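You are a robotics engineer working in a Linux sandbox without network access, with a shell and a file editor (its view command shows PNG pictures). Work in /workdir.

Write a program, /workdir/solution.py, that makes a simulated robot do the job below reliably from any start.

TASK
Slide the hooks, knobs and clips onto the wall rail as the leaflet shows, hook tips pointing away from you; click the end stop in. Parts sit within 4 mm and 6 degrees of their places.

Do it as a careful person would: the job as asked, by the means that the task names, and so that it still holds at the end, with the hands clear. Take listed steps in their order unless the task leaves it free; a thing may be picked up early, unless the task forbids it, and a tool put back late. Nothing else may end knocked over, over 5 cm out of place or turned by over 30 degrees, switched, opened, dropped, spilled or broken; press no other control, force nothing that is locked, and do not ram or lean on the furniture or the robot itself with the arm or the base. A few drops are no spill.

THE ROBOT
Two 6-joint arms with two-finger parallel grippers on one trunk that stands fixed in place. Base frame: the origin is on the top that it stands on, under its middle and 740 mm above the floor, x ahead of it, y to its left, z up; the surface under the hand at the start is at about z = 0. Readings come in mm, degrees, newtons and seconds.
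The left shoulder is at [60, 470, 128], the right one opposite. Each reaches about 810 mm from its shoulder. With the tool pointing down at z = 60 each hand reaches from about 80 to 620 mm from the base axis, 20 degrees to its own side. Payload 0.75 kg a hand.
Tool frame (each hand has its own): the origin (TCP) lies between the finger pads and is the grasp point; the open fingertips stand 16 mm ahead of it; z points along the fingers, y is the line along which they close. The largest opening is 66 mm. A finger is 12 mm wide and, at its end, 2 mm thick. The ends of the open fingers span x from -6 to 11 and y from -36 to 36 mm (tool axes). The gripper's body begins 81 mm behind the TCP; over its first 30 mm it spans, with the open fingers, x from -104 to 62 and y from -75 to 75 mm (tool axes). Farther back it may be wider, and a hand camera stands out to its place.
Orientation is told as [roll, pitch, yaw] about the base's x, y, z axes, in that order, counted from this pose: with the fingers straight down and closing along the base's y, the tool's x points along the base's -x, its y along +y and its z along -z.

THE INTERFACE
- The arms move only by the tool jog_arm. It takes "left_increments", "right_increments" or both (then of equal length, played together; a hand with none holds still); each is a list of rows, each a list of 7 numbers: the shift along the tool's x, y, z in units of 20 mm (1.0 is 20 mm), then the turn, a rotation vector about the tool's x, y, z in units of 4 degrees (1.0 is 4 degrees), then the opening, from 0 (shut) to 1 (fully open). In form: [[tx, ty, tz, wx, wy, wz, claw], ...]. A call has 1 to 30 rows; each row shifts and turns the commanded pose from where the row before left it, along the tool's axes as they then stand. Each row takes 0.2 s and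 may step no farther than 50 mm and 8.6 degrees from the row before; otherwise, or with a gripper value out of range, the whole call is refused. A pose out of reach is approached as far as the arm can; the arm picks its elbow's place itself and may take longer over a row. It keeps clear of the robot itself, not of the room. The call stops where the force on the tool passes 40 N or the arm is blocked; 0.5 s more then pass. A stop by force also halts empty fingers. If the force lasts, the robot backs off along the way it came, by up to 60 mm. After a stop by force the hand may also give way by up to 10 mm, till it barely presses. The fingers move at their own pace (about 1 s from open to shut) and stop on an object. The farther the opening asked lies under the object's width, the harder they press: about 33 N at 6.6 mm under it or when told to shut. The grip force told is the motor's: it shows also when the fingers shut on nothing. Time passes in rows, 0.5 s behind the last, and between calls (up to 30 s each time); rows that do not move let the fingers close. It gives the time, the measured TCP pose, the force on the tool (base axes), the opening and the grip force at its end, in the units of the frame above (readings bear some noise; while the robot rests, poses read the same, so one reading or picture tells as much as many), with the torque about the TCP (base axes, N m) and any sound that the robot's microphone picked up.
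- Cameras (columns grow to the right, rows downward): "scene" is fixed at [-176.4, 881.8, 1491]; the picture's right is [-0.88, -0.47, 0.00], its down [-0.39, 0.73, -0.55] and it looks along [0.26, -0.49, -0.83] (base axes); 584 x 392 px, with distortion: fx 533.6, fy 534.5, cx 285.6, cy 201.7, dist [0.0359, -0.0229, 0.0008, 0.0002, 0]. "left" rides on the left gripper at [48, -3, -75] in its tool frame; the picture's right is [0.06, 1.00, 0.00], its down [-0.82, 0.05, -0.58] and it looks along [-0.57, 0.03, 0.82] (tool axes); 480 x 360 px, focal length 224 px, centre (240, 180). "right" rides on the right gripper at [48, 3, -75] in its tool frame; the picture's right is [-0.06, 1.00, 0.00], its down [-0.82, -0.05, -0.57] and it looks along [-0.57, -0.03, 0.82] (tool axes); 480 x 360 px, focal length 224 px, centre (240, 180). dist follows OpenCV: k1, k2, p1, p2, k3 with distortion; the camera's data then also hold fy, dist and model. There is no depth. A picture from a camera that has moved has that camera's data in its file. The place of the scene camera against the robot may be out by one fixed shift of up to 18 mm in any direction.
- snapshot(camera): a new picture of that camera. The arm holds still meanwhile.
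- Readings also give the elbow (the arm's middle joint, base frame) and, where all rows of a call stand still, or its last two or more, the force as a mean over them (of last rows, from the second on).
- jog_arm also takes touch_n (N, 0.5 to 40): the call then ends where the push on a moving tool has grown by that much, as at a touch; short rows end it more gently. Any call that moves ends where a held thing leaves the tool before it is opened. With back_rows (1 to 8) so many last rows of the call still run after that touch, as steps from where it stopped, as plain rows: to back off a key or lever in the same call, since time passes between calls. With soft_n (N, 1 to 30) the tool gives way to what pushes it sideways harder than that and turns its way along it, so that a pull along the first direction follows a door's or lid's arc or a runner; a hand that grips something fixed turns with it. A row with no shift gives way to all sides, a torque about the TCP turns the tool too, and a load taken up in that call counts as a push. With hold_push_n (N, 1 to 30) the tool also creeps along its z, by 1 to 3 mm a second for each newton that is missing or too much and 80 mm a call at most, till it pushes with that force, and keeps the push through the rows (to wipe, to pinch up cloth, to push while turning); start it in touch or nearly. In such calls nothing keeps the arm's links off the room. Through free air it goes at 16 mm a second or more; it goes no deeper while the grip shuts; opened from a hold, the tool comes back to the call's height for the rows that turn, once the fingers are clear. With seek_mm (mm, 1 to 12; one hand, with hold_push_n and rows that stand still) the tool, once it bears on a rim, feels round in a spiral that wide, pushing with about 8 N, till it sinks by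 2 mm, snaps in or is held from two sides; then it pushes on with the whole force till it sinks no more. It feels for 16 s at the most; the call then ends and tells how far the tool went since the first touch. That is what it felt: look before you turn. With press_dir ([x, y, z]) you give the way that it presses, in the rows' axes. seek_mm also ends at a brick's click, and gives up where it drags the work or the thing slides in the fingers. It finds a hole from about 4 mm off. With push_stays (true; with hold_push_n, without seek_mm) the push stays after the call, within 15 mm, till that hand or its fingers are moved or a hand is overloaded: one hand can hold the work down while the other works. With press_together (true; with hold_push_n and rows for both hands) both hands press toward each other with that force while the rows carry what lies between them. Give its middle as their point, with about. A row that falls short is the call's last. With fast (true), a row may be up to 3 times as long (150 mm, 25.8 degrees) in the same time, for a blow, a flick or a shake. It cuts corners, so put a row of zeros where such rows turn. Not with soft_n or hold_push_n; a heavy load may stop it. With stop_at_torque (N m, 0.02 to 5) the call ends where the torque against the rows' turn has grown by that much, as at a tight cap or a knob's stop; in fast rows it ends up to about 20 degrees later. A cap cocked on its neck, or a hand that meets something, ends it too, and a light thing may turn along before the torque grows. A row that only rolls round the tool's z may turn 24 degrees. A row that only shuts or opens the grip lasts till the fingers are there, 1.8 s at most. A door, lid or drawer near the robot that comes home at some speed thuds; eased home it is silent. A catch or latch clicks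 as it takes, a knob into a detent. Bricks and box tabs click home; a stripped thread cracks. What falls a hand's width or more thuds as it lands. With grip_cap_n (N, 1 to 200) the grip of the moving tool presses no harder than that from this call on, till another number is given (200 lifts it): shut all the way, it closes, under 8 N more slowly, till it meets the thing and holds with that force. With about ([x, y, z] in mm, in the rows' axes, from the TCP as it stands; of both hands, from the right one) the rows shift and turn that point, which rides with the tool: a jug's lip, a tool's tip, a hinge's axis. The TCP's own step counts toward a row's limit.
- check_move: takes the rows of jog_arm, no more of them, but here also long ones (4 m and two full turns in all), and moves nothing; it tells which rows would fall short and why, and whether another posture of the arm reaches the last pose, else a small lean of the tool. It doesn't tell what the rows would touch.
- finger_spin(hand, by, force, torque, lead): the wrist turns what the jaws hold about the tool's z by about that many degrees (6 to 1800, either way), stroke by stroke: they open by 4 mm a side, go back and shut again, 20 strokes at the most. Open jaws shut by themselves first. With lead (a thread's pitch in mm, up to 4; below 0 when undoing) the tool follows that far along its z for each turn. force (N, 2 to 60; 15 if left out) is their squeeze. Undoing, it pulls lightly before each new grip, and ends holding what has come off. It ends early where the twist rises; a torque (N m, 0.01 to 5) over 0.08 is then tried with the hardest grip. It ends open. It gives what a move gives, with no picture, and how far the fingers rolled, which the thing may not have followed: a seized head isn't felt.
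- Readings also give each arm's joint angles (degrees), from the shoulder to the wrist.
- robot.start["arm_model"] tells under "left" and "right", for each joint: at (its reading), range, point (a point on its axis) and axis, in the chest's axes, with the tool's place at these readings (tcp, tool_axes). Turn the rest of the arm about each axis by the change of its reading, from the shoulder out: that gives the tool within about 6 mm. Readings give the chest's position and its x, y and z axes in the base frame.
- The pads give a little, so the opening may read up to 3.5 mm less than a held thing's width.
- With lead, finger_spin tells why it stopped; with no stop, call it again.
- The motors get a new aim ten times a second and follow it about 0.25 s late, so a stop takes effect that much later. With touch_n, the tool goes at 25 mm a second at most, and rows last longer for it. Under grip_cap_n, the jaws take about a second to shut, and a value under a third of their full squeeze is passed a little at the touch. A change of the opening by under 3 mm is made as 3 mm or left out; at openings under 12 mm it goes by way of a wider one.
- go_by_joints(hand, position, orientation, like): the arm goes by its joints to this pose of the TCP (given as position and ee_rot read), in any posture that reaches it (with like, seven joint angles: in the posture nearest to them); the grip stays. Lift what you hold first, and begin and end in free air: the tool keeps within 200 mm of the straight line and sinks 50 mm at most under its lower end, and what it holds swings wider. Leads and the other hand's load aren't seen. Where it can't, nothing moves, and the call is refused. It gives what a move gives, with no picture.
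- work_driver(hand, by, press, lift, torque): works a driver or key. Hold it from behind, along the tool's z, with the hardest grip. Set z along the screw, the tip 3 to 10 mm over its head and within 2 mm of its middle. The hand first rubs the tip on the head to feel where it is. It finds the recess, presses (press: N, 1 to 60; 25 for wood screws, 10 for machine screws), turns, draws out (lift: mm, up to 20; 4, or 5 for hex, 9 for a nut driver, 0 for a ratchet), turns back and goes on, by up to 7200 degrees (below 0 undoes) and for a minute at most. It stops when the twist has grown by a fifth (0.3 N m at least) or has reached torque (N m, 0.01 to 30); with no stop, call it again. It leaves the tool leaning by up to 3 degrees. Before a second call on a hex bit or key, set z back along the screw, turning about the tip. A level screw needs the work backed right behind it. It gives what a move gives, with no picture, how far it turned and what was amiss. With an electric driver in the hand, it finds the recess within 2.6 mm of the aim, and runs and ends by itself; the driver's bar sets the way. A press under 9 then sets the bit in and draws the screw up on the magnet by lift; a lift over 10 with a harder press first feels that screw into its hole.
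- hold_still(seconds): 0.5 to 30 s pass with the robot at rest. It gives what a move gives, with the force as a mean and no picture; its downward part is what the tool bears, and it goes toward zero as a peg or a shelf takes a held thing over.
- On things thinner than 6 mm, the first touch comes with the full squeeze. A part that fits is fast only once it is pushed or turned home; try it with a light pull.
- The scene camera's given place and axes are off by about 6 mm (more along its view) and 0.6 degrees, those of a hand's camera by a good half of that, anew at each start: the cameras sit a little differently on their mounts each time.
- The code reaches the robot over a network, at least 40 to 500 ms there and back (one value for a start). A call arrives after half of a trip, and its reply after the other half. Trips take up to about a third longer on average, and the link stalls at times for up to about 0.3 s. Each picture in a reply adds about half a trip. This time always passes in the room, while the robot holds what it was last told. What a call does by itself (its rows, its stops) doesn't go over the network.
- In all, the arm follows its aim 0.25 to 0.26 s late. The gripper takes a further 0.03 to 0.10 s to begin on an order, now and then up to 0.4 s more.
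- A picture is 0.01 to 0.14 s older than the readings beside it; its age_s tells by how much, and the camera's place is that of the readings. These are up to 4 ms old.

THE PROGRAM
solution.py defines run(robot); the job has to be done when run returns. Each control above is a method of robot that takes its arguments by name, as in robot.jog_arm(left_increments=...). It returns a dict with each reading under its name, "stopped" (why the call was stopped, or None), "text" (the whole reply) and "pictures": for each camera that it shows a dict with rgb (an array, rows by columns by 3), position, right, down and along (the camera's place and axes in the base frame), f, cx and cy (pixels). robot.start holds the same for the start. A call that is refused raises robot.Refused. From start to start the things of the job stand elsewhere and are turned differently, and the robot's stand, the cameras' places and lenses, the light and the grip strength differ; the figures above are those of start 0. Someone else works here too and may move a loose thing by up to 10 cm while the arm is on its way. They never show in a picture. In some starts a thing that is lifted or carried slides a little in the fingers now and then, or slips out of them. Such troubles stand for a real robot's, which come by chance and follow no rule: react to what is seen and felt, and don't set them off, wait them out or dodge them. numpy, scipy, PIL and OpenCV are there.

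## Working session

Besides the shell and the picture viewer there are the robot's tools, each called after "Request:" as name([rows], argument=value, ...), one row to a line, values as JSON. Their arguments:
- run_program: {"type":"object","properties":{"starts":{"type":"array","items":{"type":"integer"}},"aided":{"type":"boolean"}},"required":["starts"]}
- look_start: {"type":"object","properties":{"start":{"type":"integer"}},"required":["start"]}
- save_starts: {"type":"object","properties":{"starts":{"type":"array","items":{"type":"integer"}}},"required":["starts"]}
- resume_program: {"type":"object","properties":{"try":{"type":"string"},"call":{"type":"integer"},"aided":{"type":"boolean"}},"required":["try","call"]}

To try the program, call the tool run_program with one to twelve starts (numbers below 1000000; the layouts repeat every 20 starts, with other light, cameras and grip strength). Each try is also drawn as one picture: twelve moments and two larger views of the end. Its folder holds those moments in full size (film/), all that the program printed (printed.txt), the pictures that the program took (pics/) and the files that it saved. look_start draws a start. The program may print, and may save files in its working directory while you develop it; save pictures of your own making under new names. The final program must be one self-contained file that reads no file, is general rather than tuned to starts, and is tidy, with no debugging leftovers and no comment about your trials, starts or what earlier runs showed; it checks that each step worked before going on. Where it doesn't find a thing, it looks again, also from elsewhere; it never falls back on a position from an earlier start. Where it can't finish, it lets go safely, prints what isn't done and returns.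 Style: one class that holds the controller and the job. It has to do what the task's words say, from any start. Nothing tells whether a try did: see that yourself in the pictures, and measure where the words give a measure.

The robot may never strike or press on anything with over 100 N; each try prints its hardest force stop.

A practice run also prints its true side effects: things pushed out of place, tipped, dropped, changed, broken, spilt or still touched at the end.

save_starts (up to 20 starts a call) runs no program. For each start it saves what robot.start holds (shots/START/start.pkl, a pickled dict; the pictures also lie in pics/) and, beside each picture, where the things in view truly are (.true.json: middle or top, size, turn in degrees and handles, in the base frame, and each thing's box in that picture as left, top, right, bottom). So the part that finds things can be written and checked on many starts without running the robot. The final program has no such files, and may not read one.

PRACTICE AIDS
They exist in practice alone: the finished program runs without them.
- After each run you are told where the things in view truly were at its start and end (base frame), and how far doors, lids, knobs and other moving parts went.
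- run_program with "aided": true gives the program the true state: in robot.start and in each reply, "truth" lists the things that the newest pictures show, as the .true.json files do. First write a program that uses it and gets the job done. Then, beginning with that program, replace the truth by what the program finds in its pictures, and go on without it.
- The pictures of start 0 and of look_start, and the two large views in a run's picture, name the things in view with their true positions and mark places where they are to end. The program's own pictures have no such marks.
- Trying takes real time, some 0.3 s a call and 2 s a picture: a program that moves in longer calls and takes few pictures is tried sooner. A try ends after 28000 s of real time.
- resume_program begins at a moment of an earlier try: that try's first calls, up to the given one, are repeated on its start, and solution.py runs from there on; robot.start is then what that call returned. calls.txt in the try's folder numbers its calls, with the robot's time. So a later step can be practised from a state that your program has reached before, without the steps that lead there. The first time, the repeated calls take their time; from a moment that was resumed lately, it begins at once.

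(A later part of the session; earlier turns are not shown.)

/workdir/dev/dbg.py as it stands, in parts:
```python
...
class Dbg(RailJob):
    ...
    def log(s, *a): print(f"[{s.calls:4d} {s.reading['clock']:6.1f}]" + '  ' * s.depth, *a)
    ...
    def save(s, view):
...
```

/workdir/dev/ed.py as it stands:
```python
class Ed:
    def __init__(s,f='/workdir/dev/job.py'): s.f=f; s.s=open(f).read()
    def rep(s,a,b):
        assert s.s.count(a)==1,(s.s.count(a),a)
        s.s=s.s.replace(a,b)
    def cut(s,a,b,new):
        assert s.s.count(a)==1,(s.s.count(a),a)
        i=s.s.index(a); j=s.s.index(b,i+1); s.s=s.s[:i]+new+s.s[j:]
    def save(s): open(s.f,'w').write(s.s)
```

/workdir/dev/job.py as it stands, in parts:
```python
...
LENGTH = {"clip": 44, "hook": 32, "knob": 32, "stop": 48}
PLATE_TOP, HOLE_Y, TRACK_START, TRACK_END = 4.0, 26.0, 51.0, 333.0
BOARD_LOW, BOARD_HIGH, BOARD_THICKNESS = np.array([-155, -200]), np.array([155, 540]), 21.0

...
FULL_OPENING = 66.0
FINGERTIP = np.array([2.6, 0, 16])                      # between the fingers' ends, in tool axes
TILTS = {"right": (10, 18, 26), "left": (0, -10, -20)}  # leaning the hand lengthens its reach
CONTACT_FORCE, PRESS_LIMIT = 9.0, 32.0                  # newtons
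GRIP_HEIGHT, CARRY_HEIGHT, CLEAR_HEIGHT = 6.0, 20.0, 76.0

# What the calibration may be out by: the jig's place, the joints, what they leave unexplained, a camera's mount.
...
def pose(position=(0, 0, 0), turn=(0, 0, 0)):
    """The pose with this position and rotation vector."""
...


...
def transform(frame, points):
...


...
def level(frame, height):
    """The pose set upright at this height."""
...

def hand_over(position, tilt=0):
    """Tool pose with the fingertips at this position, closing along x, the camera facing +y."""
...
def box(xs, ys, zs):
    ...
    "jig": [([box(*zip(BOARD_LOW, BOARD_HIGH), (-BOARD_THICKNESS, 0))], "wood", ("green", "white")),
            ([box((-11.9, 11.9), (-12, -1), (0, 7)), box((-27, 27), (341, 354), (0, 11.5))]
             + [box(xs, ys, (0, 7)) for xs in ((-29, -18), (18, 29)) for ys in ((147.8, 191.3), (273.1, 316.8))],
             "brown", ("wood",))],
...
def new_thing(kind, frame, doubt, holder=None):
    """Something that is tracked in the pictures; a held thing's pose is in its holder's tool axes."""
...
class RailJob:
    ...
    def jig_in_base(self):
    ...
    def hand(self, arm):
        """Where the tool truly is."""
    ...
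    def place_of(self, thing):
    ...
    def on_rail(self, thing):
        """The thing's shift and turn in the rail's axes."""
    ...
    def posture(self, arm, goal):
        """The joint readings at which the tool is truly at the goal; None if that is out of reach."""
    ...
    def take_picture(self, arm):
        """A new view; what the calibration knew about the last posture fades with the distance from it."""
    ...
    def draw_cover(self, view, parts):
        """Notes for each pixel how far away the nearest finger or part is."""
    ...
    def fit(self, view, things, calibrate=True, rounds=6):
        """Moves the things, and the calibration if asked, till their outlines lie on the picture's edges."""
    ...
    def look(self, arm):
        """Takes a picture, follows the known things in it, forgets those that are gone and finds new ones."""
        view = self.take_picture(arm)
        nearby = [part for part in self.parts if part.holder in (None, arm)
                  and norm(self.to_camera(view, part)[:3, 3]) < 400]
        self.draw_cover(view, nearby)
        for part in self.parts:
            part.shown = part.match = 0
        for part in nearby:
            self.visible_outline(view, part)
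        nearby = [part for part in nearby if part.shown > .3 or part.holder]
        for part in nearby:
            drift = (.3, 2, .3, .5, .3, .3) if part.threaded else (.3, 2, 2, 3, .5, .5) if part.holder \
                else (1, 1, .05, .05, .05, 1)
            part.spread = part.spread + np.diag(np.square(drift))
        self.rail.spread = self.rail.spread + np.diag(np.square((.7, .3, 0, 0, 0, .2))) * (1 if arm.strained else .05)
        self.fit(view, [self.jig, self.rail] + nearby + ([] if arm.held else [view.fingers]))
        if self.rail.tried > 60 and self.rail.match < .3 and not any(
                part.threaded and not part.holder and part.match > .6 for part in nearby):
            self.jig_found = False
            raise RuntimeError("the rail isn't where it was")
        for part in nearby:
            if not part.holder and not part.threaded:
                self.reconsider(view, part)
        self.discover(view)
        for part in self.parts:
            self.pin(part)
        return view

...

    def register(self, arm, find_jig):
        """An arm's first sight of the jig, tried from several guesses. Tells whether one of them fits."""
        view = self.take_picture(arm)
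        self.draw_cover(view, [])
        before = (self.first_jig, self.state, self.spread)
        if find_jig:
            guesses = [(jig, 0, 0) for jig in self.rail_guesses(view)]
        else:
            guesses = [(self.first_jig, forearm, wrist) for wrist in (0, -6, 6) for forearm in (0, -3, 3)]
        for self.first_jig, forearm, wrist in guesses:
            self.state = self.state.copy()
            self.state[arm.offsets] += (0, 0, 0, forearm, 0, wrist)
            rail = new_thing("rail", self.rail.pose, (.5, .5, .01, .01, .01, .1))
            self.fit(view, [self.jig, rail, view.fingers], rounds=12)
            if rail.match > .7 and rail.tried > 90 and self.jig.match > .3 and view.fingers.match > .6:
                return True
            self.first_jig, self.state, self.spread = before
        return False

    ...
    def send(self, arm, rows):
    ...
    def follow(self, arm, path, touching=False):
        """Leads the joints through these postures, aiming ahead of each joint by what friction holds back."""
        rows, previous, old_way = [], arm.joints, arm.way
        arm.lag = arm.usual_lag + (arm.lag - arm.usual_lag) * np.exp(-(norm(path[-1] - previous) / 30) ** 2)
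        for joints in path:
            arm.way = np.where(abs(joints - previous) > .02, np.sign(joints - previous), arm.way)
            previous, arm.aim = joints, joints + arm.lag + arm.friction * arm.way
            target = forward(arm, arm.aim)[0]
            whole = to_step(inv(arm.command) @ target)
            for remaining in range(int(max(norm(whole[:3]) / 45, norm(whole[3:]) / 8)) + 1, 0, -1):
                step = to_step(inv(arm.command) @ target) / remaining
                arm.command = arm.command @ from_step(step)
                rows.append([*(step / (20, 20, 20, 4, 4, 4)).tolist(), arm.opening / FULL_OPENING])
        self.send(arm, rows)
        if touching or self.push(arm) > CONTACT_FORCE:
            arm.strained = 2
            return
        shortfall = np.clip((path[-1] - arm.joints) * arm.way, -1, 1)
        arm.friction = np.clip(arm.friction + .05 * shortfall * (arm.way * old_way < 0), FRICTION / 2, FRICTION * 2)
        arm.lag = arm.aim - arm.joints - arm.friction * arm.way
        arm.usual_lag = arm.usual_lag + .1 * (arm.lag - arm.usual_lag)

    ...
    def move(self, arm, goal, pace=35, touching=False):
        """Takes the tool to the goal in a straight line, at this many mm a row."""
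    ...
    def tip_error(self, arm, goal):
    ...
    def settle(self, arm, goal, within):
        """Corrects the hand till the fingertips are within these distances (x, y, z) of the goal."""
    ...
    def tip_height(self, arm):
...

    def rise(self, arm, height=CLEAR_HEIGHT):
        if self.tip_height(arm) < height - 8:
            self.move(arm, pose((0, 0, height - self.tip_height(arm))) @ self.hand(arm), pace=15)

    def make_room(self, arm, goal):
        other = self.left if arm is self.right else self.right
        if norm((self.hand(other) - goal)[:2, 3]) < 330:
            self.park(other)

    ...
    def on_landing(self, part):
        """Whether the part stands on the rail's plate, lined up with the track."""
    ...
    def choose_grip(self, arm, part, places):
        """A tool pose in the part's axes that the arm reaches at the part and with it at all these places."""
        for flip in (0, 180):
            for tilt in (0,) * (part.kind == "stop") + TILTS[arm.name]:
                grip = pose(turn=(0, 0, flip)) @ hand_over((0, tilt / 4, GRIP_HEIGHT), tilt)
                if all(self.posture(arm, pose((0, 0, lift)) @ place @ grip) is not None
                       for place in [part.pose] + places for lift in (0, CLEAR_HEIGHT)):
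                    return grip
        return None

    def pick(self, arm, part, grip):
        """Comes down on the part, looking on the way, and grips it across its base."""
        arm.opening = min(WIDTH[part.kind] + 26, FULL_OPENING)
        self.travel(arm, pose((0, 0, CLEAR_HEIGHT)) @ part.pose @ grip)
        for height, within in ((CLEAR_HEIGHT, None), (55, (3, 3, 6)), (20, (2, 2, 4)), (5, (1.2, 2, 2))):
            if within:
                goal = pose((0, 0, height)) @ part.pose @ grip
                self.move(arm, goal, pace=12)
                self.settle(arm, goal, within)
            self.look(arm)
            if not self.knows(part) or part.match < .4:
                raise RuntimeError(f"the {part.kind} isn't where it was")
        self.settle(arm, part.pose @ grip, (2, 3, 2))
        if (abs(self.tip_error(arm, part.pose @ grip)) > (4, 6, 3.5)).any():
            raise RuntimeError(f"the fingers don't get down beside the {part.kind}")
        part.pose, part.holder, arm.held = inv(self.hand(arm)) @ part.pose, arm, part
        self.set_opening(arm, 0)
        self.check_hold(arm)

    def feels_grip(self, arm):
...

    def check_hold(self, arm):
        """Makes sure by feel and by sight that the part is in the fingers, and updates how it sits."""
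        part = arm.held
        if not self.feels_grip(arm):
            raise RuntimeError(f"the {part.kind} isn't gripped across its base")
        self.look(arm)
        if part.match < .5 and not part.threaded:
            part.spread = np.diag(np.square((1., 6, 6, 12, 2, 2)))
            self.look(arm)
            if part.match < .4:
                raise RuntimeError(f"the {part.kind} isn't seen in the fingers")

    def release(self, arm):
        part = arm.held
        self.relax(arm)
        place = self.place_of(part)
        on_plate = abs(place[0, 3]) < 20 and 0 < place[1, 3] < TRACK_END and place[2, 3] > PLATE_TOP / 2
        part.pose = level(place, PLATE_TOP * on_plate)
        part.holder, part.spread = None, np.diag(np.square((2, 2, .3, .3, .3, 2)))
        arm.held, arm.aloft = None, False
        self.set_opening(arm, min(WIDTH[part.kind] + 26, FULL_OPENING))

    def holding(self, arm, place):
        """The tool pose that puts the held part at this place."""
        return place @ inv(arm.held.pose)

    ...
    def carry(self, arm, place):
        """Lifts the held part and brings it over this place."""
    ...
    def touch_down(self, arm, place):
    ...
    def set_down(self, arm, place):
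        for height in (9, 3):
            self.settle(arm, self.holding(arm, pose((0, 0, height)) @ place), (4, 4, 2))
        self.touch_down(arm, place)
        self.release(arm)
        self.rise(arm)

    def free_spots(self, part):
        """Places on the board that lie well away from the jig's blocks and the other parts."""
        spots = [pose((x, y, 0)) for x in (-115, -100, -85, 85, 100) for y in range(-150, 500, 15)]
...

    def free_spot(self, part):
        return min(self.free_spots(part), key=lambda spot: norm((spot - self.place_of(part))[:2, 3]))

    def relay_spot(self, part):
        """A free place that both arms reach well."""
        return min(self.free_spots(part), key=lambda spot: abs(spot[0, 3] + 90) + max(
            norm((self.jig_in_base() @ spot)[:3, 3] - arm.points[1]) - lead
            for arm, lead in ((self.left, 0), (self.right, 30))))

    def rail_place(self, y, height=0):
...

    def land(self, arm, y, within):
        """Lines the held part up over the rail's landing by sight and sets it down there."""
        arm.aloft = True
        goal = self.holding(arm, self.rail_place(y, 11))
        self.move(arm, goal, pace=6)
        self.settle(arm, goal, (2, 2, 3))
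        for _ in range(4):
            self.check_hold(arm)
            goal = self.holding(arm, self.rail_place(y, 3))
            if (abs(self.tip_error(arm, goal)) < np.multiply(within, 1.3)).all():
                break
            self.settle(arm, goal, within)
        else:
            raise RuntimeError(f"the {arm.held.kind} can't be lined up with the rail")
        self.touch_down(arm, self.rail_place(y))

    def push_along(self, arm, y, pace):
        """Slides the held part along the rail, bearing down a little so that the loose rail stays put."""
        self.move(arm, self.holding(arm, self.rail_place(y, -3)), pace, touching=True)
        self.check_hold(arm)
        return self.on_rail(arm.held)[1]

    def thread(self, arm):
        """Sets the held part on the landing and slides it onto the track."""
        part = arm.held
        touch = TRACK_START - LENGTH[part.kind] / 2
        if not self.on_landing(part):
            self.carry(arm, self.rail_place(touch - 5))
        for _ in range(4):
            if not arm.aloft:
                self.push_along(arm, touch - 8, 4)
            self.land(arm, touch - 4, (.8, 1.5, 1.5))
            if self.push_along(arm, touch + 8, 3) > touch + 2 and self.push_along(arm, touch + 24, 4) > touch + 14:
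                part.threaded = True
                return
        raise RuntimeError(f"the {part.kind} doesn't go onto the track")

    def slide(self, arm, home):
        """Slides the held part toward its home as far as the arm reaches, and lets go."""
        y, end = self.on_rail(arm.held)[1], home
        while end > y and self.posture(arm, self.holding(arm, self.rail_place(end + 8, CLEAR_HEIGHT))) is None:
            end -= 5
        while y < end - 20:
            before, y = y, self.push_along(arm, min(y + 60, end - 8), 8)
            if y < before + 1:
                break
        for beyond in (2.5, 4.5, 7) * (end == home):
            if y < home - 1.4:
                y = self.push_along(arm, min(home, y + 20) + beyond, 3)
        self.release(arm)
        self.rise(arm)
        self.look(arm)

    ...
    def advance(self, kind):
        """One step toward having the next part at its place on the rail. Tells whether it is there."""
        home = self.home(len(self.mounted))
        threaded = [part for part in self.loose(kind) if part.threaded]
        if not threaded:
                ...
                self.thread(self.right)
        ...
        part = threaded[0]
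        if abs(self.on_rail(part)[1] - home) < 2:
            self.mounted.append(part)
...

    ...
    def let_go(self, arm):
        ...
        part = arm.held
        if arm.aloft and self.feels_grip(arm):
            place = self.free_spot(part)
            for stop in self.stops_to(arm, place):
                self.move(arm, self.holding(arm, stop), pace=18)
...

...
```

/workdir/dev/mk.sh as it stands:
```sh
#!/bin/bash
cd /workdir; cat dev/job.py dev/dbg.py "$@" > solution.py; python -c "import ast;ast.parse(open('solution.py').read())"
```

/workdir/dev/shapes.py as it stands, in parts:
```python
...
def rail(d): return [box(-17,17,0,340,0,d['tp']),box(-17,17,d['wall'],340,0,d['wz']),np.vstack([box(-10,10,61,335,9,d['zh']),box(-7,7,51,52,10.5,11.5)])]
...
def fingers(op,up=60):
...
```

View /workdir/z.png

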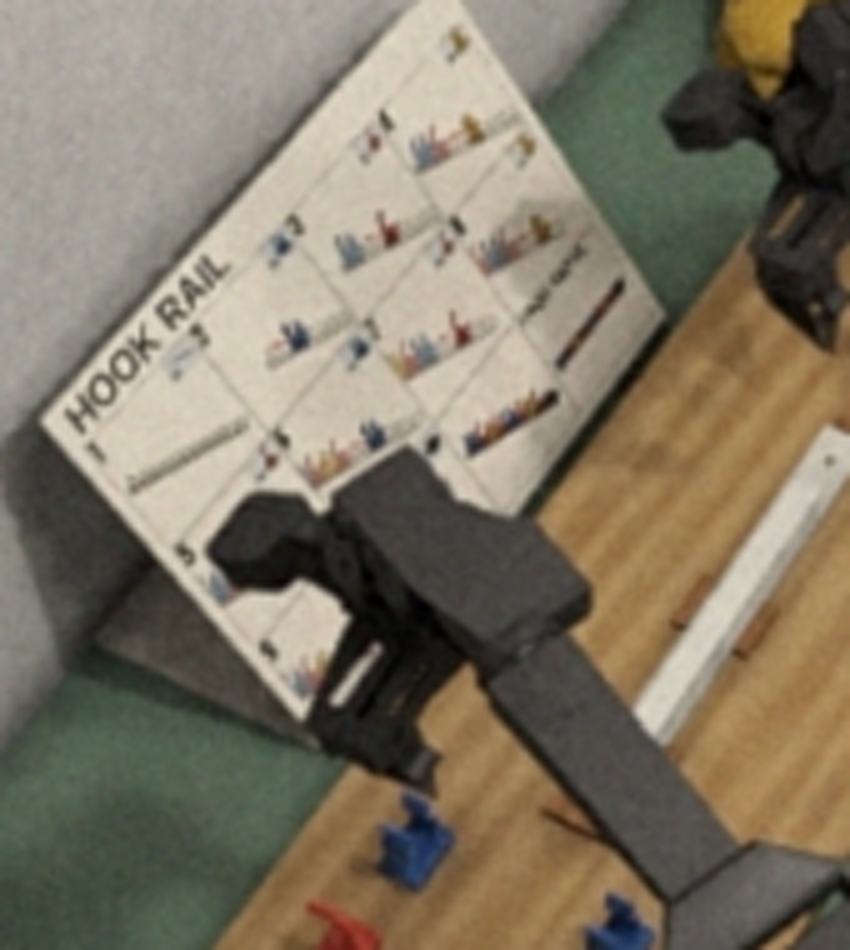

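```bash
cd /workdir; cat > dev/slips.py <<'E'
import re,sys
for d in sys.argv[1:]:
    prev=None; out=[]; grips=[]
    for l in open(d+'/printed.txt'):
        if 'PICK' in l: prev=None
        m=re.search(r'^\[\s*(\d+).*held (\w+) ([\d.]+) rail-rel \[(.*?)\] tips in part \[(.*?)\]',l)
        if m:
            rel=[float(x) for x in m[4].split()]; t=[float(x) for x in m[5].split()]
            if prev is None: grips.append(t[2])
            if prev and rel[2]!=4.0 and (abs(t[2]-prev[2])>1.2 or abs(t[1]-prev[1])>1.5): out.append((m[1],m[2],m[3],prev,t,rel[3:]))
            prev=t
    print(d,'grips',grips)
    for o in out: print('    slip',o)
E
python dev/slips.py runs/015* runs/016*; sed -n 478,490p runs/016_start7/printed.txt | cut -c1-200
```

```text
runs/015_start0 grips [5.5, 4.5, 3.3, 6.8, 5.3, 6.0, 7.2, 6.4, 5.0, 6.9, 4.8, 7.3, 2.8, 3.9, 5.1, 4.7, 6.5, 7.6, 6.0]
    slip ('69', 'clip', '0.81', [-0.0, 2.3, 4.5], [-0.1, 2.3, 6.9], [0.9, 0.4, -0.4])
    slip ('358', 'clip', '0.68', [0.0, 0.1, 4.7], [0.0, 0.1, 8.6], [0.5, -0.7, 0.3])
runs/016_start1 grips [5.2, 7.2, 6.2, 5.8, 7.0, 5.5, 5.5, 9.0, 4.4, 4.6, 4.2, 5.9, 6.1, 6.8, 5.9, 6.6, 6.9, 6.7, 7.7, 4.8, 3.0, 2.8, 5.6]
runs/016_start2 grips [5.6, 6.6, 5.0, 6.6, 5.4, 5.3, 4.3, 6.5, 3.9, 8.0, 5.0, 3.5, 5.6, 4.3, 4.6, 4.9, 2.9, 5.1, 7.1, 7.0, 2.4, 6.3]
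runs/016_start25 grips [5.1, 7.6, 0.7, 6.0, 6.1, 5.7, 4.1, 7.2, 4.4, 3.7, 4.1, 3.9, 4.8, 4.0, 7.2, 5.9, 6.4, 3.7, 6.4, 5.6]
    slip ('71', 'clip', '0.81', [0.0, 3.8, 7.6], [-0.0, 3.8, 11.1], [4.0, -0.7, 0.2])
    slip ('356', 'clip', '0.54', [-0.1, 1.9, 3.9], [-0.1, 2.4, 8.5], [1.5, -0.5, -0.3])
    slip ('358', 'clip', '0.83', [-0.1, 2.4, 8.5], [-0.1, 1.9, 10.2], [0.8, -0.1, 0.3])
runs/016_start4 grips [3.6, 3.1, 6.4, 4.7, 5.7, 4.7, 7.0, 3.8, 4.3, 1.7]
    slip ('279', 'hook', '0.86', [0.0, 2.4, 4.3], [-0.0, 2.7, 7.7], [1.8, -0.2, 0.2])
runs/016_start5 grips [5.0, 3.8, 5.6, 5.7, 7.3, 5.9, 4.2, 8.6, 3.9]
runs/016_start7 grips [6.0, 8.7, 6.0, 6.6, 3.9, 3.8, 7.1, 8.8, 6.3, 4.7]
    slip ('73', 'clip', '0.81', [1.2, 4.0, 8.7], [0.2, 2.0, 1.6], [0.1, 0.4, 0.1])
[ 293  288.8]          held knob 0.76 rail-rel [  0.  166.3   4.    0.   -0.    0. ] tips in part [-0.2  0.1  6.3] op 29.1
[ 294  291.4]        TRUE ('sliding knob', 375, 135, 48, -90, 1)
[ 294  291.4]     move left [ -0.6 227.9   7.3] err [0.8 1.3 3.3] [ 0.2  0.5 -0.2] F [2.2, -3.1, 0.7] lag [-0.2 -1.1  0.6  0.7 -0.5 -0.1]
[ 295  291.4]     LOOK 109 left 0.13s shift [ 0.1  0.2 -0.1 -0.   0.1 -0.1] jig 0.67 rail 0.97/59 [-0.2  1.5  0. ] J [-1.4 -5.  -0. ] fing 0.00 | hook 0.87/0.81 [ -0.3 272.6   0. ]
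[ 295  291.4]          held knob 0.65 rail-rel [ -0.  226.7   4.   -0.   -0.    0. ] tips in part [0.3 0.9 6.7] op 29.1
[ 296  293.5]        TRUE ('sliding knob', 374, 146, 50, -90, 2)
[ 296  293.5]     move left [  0.  245.9   7.7] err [-1.1 -6.2  4.5] [0.4 1.  0.5] F [3.2, -9.5, 0.8] lag [-0.2 -1.1  0.6  0.7 -0.5 -0.1]
[ 297  293.5]     LOOK 110 left 0.14s shift [-0.1 -0.5  1.4 -0.5 -0.8  0.1] jig 0.93 rail 0.95/62 [-0.1  1.5  0. ] J [-1.4 -4.9 -0. ] fing 0.00 | hook 0.76/0.75 [ -0.3 272.9   0. ]
[ 297  293.5]          held knob 0.69 rail-rel [ -0.  238.3   4.   -0.   -0.   -0. ] tips in part [-0.5  0.1  6.8] op 29.1
[ 298  295.0]        TRUE ('sliding knob', 373, 147, 52, -90, 3)
[ 298  295.0]        TRUE ('sliding hook', 376, 179, 55, -90, 2)
[ 298  295.0]     move left [ -0.8 247.1   7.8] err [-0.3 -6.7  5.9] [ 0.6  1.3 -0. ] F [6.8, -12.6, -1.3] lag [-0.2 -1.1  0.6  0.7 -0.5 -0.1]
[ 299  295.0]     LOOK 111 left 0.13s shift [ 0.5 -0.4  1.7 -0.5 -0.2 -0. ] jig 0.53 rail 0.54/61 [-0.3  1.5  0.1] J [-1.6 -4.8 -0. ] fing 0.00 | hook 0.79/0.76 [ -0.6 274.    0.1]
```

```bash
cd /workdir; python - <<'E'
import sys; sys.path.insert(0,'dev')
from ed import Ed
e=Ed()
e.rep('''import re
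from collections import Counter
''','''import re
from collections import Counter
from copy import copy
''')
e.rep('''BOARD_LOW, BOARD_HIGH, BOARD_THICKNESS =''','''BLOCK_START, BLOCK_TOP = 147.8, 7.0                     # the jig's blocks beside the rail
BOARD_LOW, BOARD_HIGH, BOARD_THICKNESS =''')
e.rep('''GRIP_HEIGHT, CARRY_HEIGHT, CLEAR_HEIGHT = 6.0, 20.0, 76.0
''','''GRIP_HEIGHT, HIGHEST_GRIP = 5.0, 9.0                    # of the fingertips over a part's underside
CARRY_HEIGHT, CLEAR_HEIGHT = 20.0, 76.0
''')
e.rep('''[box(xs, ys, (0, 7)) for xs in ((-29, -18), (18, 29)) for ys in ((147.8, 191.3), (273.1, 316.8))],''',
'''[box(xs, ys, (0, BLOCK_TOP)) for xs in ((-29, -18), (18, 29))
                for ys in ((BLOCK_START, 191.3), (273.1, 316.8))],''')
e.rep('''[box((-11.9, 11.9), (-12, -1), (0, 7)),''','''[box((-11.9, 11.9), (-12, -1), (0, BLOCK_TOP)),''')
# rest rows
e.rep('''        self.send(arm, rows)
        if touching''','''        self.send(arm, rows + 3 * [[0.] * 6 + [arm.opening / FULL_OPENING]])
        if touching''')
# registration with parts on the rail
e.rep('''        view = self.take_picture(arm)
        self.draw_cover(view, [])
        before = (self.first_jig''','''        view = self.take_picture(arm)
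        before = (self.first_jig''')
e.cut('''            rail = new_thing("rail", self.rail.pose, (.5''','''                return True
            self.first_jig, self.state''','''            marks = [new_thing("rail", self.rail.pose, (.5, .5, .01, .01, .01, .1))] \\
                + [copy(part) for part in self.parts if part.threaded]
            self.draw_cover(view, marks[1:])
            self.fit(view, [self.jig, view.fingers] + marks, rounds=12)
            tried, hits = np.sum([(mark.tried, mark.tried * mark.match) for mark in marks], 0)
            if tried > 90 and hits > .7 * tried and self.jig.match > .3 and view.fingers.match > .6:
''')
# rise
e.cut('''    def rise(self, arm''','''    def make_room''','''    def rise(self, arm):
        """Lifts the hand above everything on the board, drawing it in where its reach ends."""
        lift = CLEAR_HEIGHT - self.tip_height(arm)
        if lift > 8:
            inward = (transform(inv(self.jig_in_base()), arm.points[1]) - self.hand(arm)[:3, 3])[:2]
            goals = [pose((*(pull * inward / norm(inward)), lift)) @ self.hand(arm) for pull in (0, 10, 25, 50)]
            self.move(arm, min(goals, key=lambda goal: self.posture(arm, goal) is None), pace=15)

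''')
e.rep('''        for flip in (0, 180):
            for tilt in (0,) * (part.kind == "stop") + TILTS[arm.name]:
                grip = pose(turn=(0, 0, flip)) @ hand_over((0, tilt / 4, GRIP_HEIGHT), tilt)
''','''        height = GRIP_HEIGHT + 2 * part.threaded
        for flip in (0, 180):
            for tilt in (0,) * (part.kind == "stop") + TILTS[arm.name]:
                grip = pose(turn=(0, 0, flip)) @ hand_over((0, tilt / 4, height), tilt)
''')
e.rep('''self.settle(arm, part.pose @ grip, (2, 3, 2))''','''self.settle(arm, part.pose @ grip, (2, 3, 1.5))''')
e.cut('''    def check_hold(self, arm):''','''    def release(self''','''    def check_hold(self, arm):
        """Makes sure by feel and by sight that the part sits well in the fingers, and updates how it sits."""
        part = arm.held
        if not self.feels_grip(arm):
            raise RuntimeError(f"the {part.kind} isn't gripped across its base")
        self.look(arm)
        if not part.threaded and part.match < .58 and not self.find_in_hand(arm):
            raise RuntimeError(f"the {part.kind} isn't seen in the fingers")
        if arm.aloft and transform(inv(part.pose), FINGERTIP)[2] > HIGHEST_GRIP + 4 * (part.kind == "stop"):
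            raise RuntimeError(f"the {part.kind} has slid in the fingers")

    def find_in_hand(self, arm):
        """Searches for the held part all the way down the fingers. Tells whether it is seen."""
        view, part, trials = self.take_picture(arm), arm.held, []
        self.draw_cover(view, [part])
        for slip in (0, 6, 13, 20):
            trials.append(new_thing(part.kind, part.pose @ pose((0, 0, -slip)), (1.5, 4, 4, 10, 2, 2), arm))
            trials[-1].depth = part.depth
            self.fit(view, trials[-1:], calibrate=False, rounds=8)
        best = max(trials, key=lambda trial: trial.match)
        if best.match > .45:
            part.pose, part.spread, part.match = best.pose, best.spread, best.match
        return best.match > .45

''')
e.cut('''    def free_spot(self, part):''','''    def relay_spot''','''    def free_spot(self, arm):
        """The nearest free place for the held part that the arm reaches well."""
        spots = sorted(self.free_spots(arm.held), key=lambda spot: norm((spot - self.place_of(arm.held))[:2, 3]))
        return next((spot for spot in spots
                     if self.posture(arm, self.holding(arm, level(spot, CLEAR_HEIGHT))) is not None), spots[0])

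''')
e.cut('''    def land(self, arm, y, within):''','''    def push_along''','''    def land(self, arm, y, within):
        """Lines the held part up over the rail's landing by sight and sets it down there."""
        arm.aloft = True
        for _ in range(3):
            self.move(arm, self.holding(arm, self.rail_place(y, 12)), pace=6)
            self.check_hold(arm)
            self.settle(arm, self.holding(arm, self.rail_place(y, 12)), (2, 2, 3))
            for _ in range(2):
                self.settle(arm, self.holding(arm, self.rail_place(y, 3)), within)
                self.check_hold(arm)
                if (abs(self.tip_error(arm, self.holding(arm, self.rail_place(y, 3)))) < np.multiply(within, 1.3)).all():
                    self.touch_down(arm, self.rail_place(y))
                    return
        raise RuntimeError(f"the {arm.held.kind} can't be lined up with the rail")

''')
e.cut('''        touch = TRACK_START - LENGTH[part.kind] / 2
''','''            if self.push_along(arm, touch + 8''','''        touch = TRACK_START - LENGTH[part.kind] / 2
        start = max(touch - 8, TRACK_START / 2 - .5)
        if not self.on_landing(part):
            self.carry(arm, self.rail_place(start))
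        for _ in range(4):
            if not arm.aloft:
                self.push_along(arm, start - 2, 4)
            self.land(arm, start, (.8, (touch - start) / 2.2, 1.5))
''')
e.cut('''    def slide(self, arm, home):''','''        self.release(arm)
        self.rise(arm)
        self.look(arm)

    def seat_stop''','''    def slide(self, arm, home):
        """Slides the held part toward its home, as far as the arm reaches and clears the blocks, and lets go."""
        y = self.on_rail(arm.held)[1]
        end = home if self.tip_height(arm) > BLOCK_TOP + 1.5 else min(home, BLOCK_START - 14)
        while end > y and self.posture(arm, self.holding(arm, self.rail_place(end + 4, CLEAR_HEIGHT))) is None:
            end -= 5
        aim = y
        while aim - 6 < y < end - 14:
            aim = min(y + 35, end - 8)
            y = self.push_along(arm, aim, 8)
        if end == home and y > home - 17 and self.push_along(arm, home + 1, 3) < home - 3.3:
            self.push_along(arm, home + 3, 3)
''')
e.rep('''abs(self.on_rail(part)[1] - home) < 2:''','''abs(self.on_rail(part)[1] - home) < 2.6:''')
e.rep('''        if arm.aloft and self.feels_grip(arm):
            place = self.free_spot(part)
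''','''        if arm.aloft and self.reading[arm.name + "_opening"] > 5 and self.find_in_hand(arm) \\
                and self.place_of(part)[2, 3] > 2:
            place = self.free_spot(arm)
''')
e.save()
e=Ed('/workdir/dev/dbg.py')
e.rep('''    def register(s''','''    def find_in_hand(s, arm):
        r = super().find_in_hand(arm); s.log(f'   FIND_IN_HAND {r} {arm.held.match:.2f}', s.on_rail(arm.held), transform(inv(arm.held.pose), FINGERTIP)); return r
    def register(s''')
e.save()
E
grep -n "rise(arm, \|rise(self" dev/job.py; dev/mk.sh; python -c "import solution"
```

```text
677:    def rise(self, arm):
```

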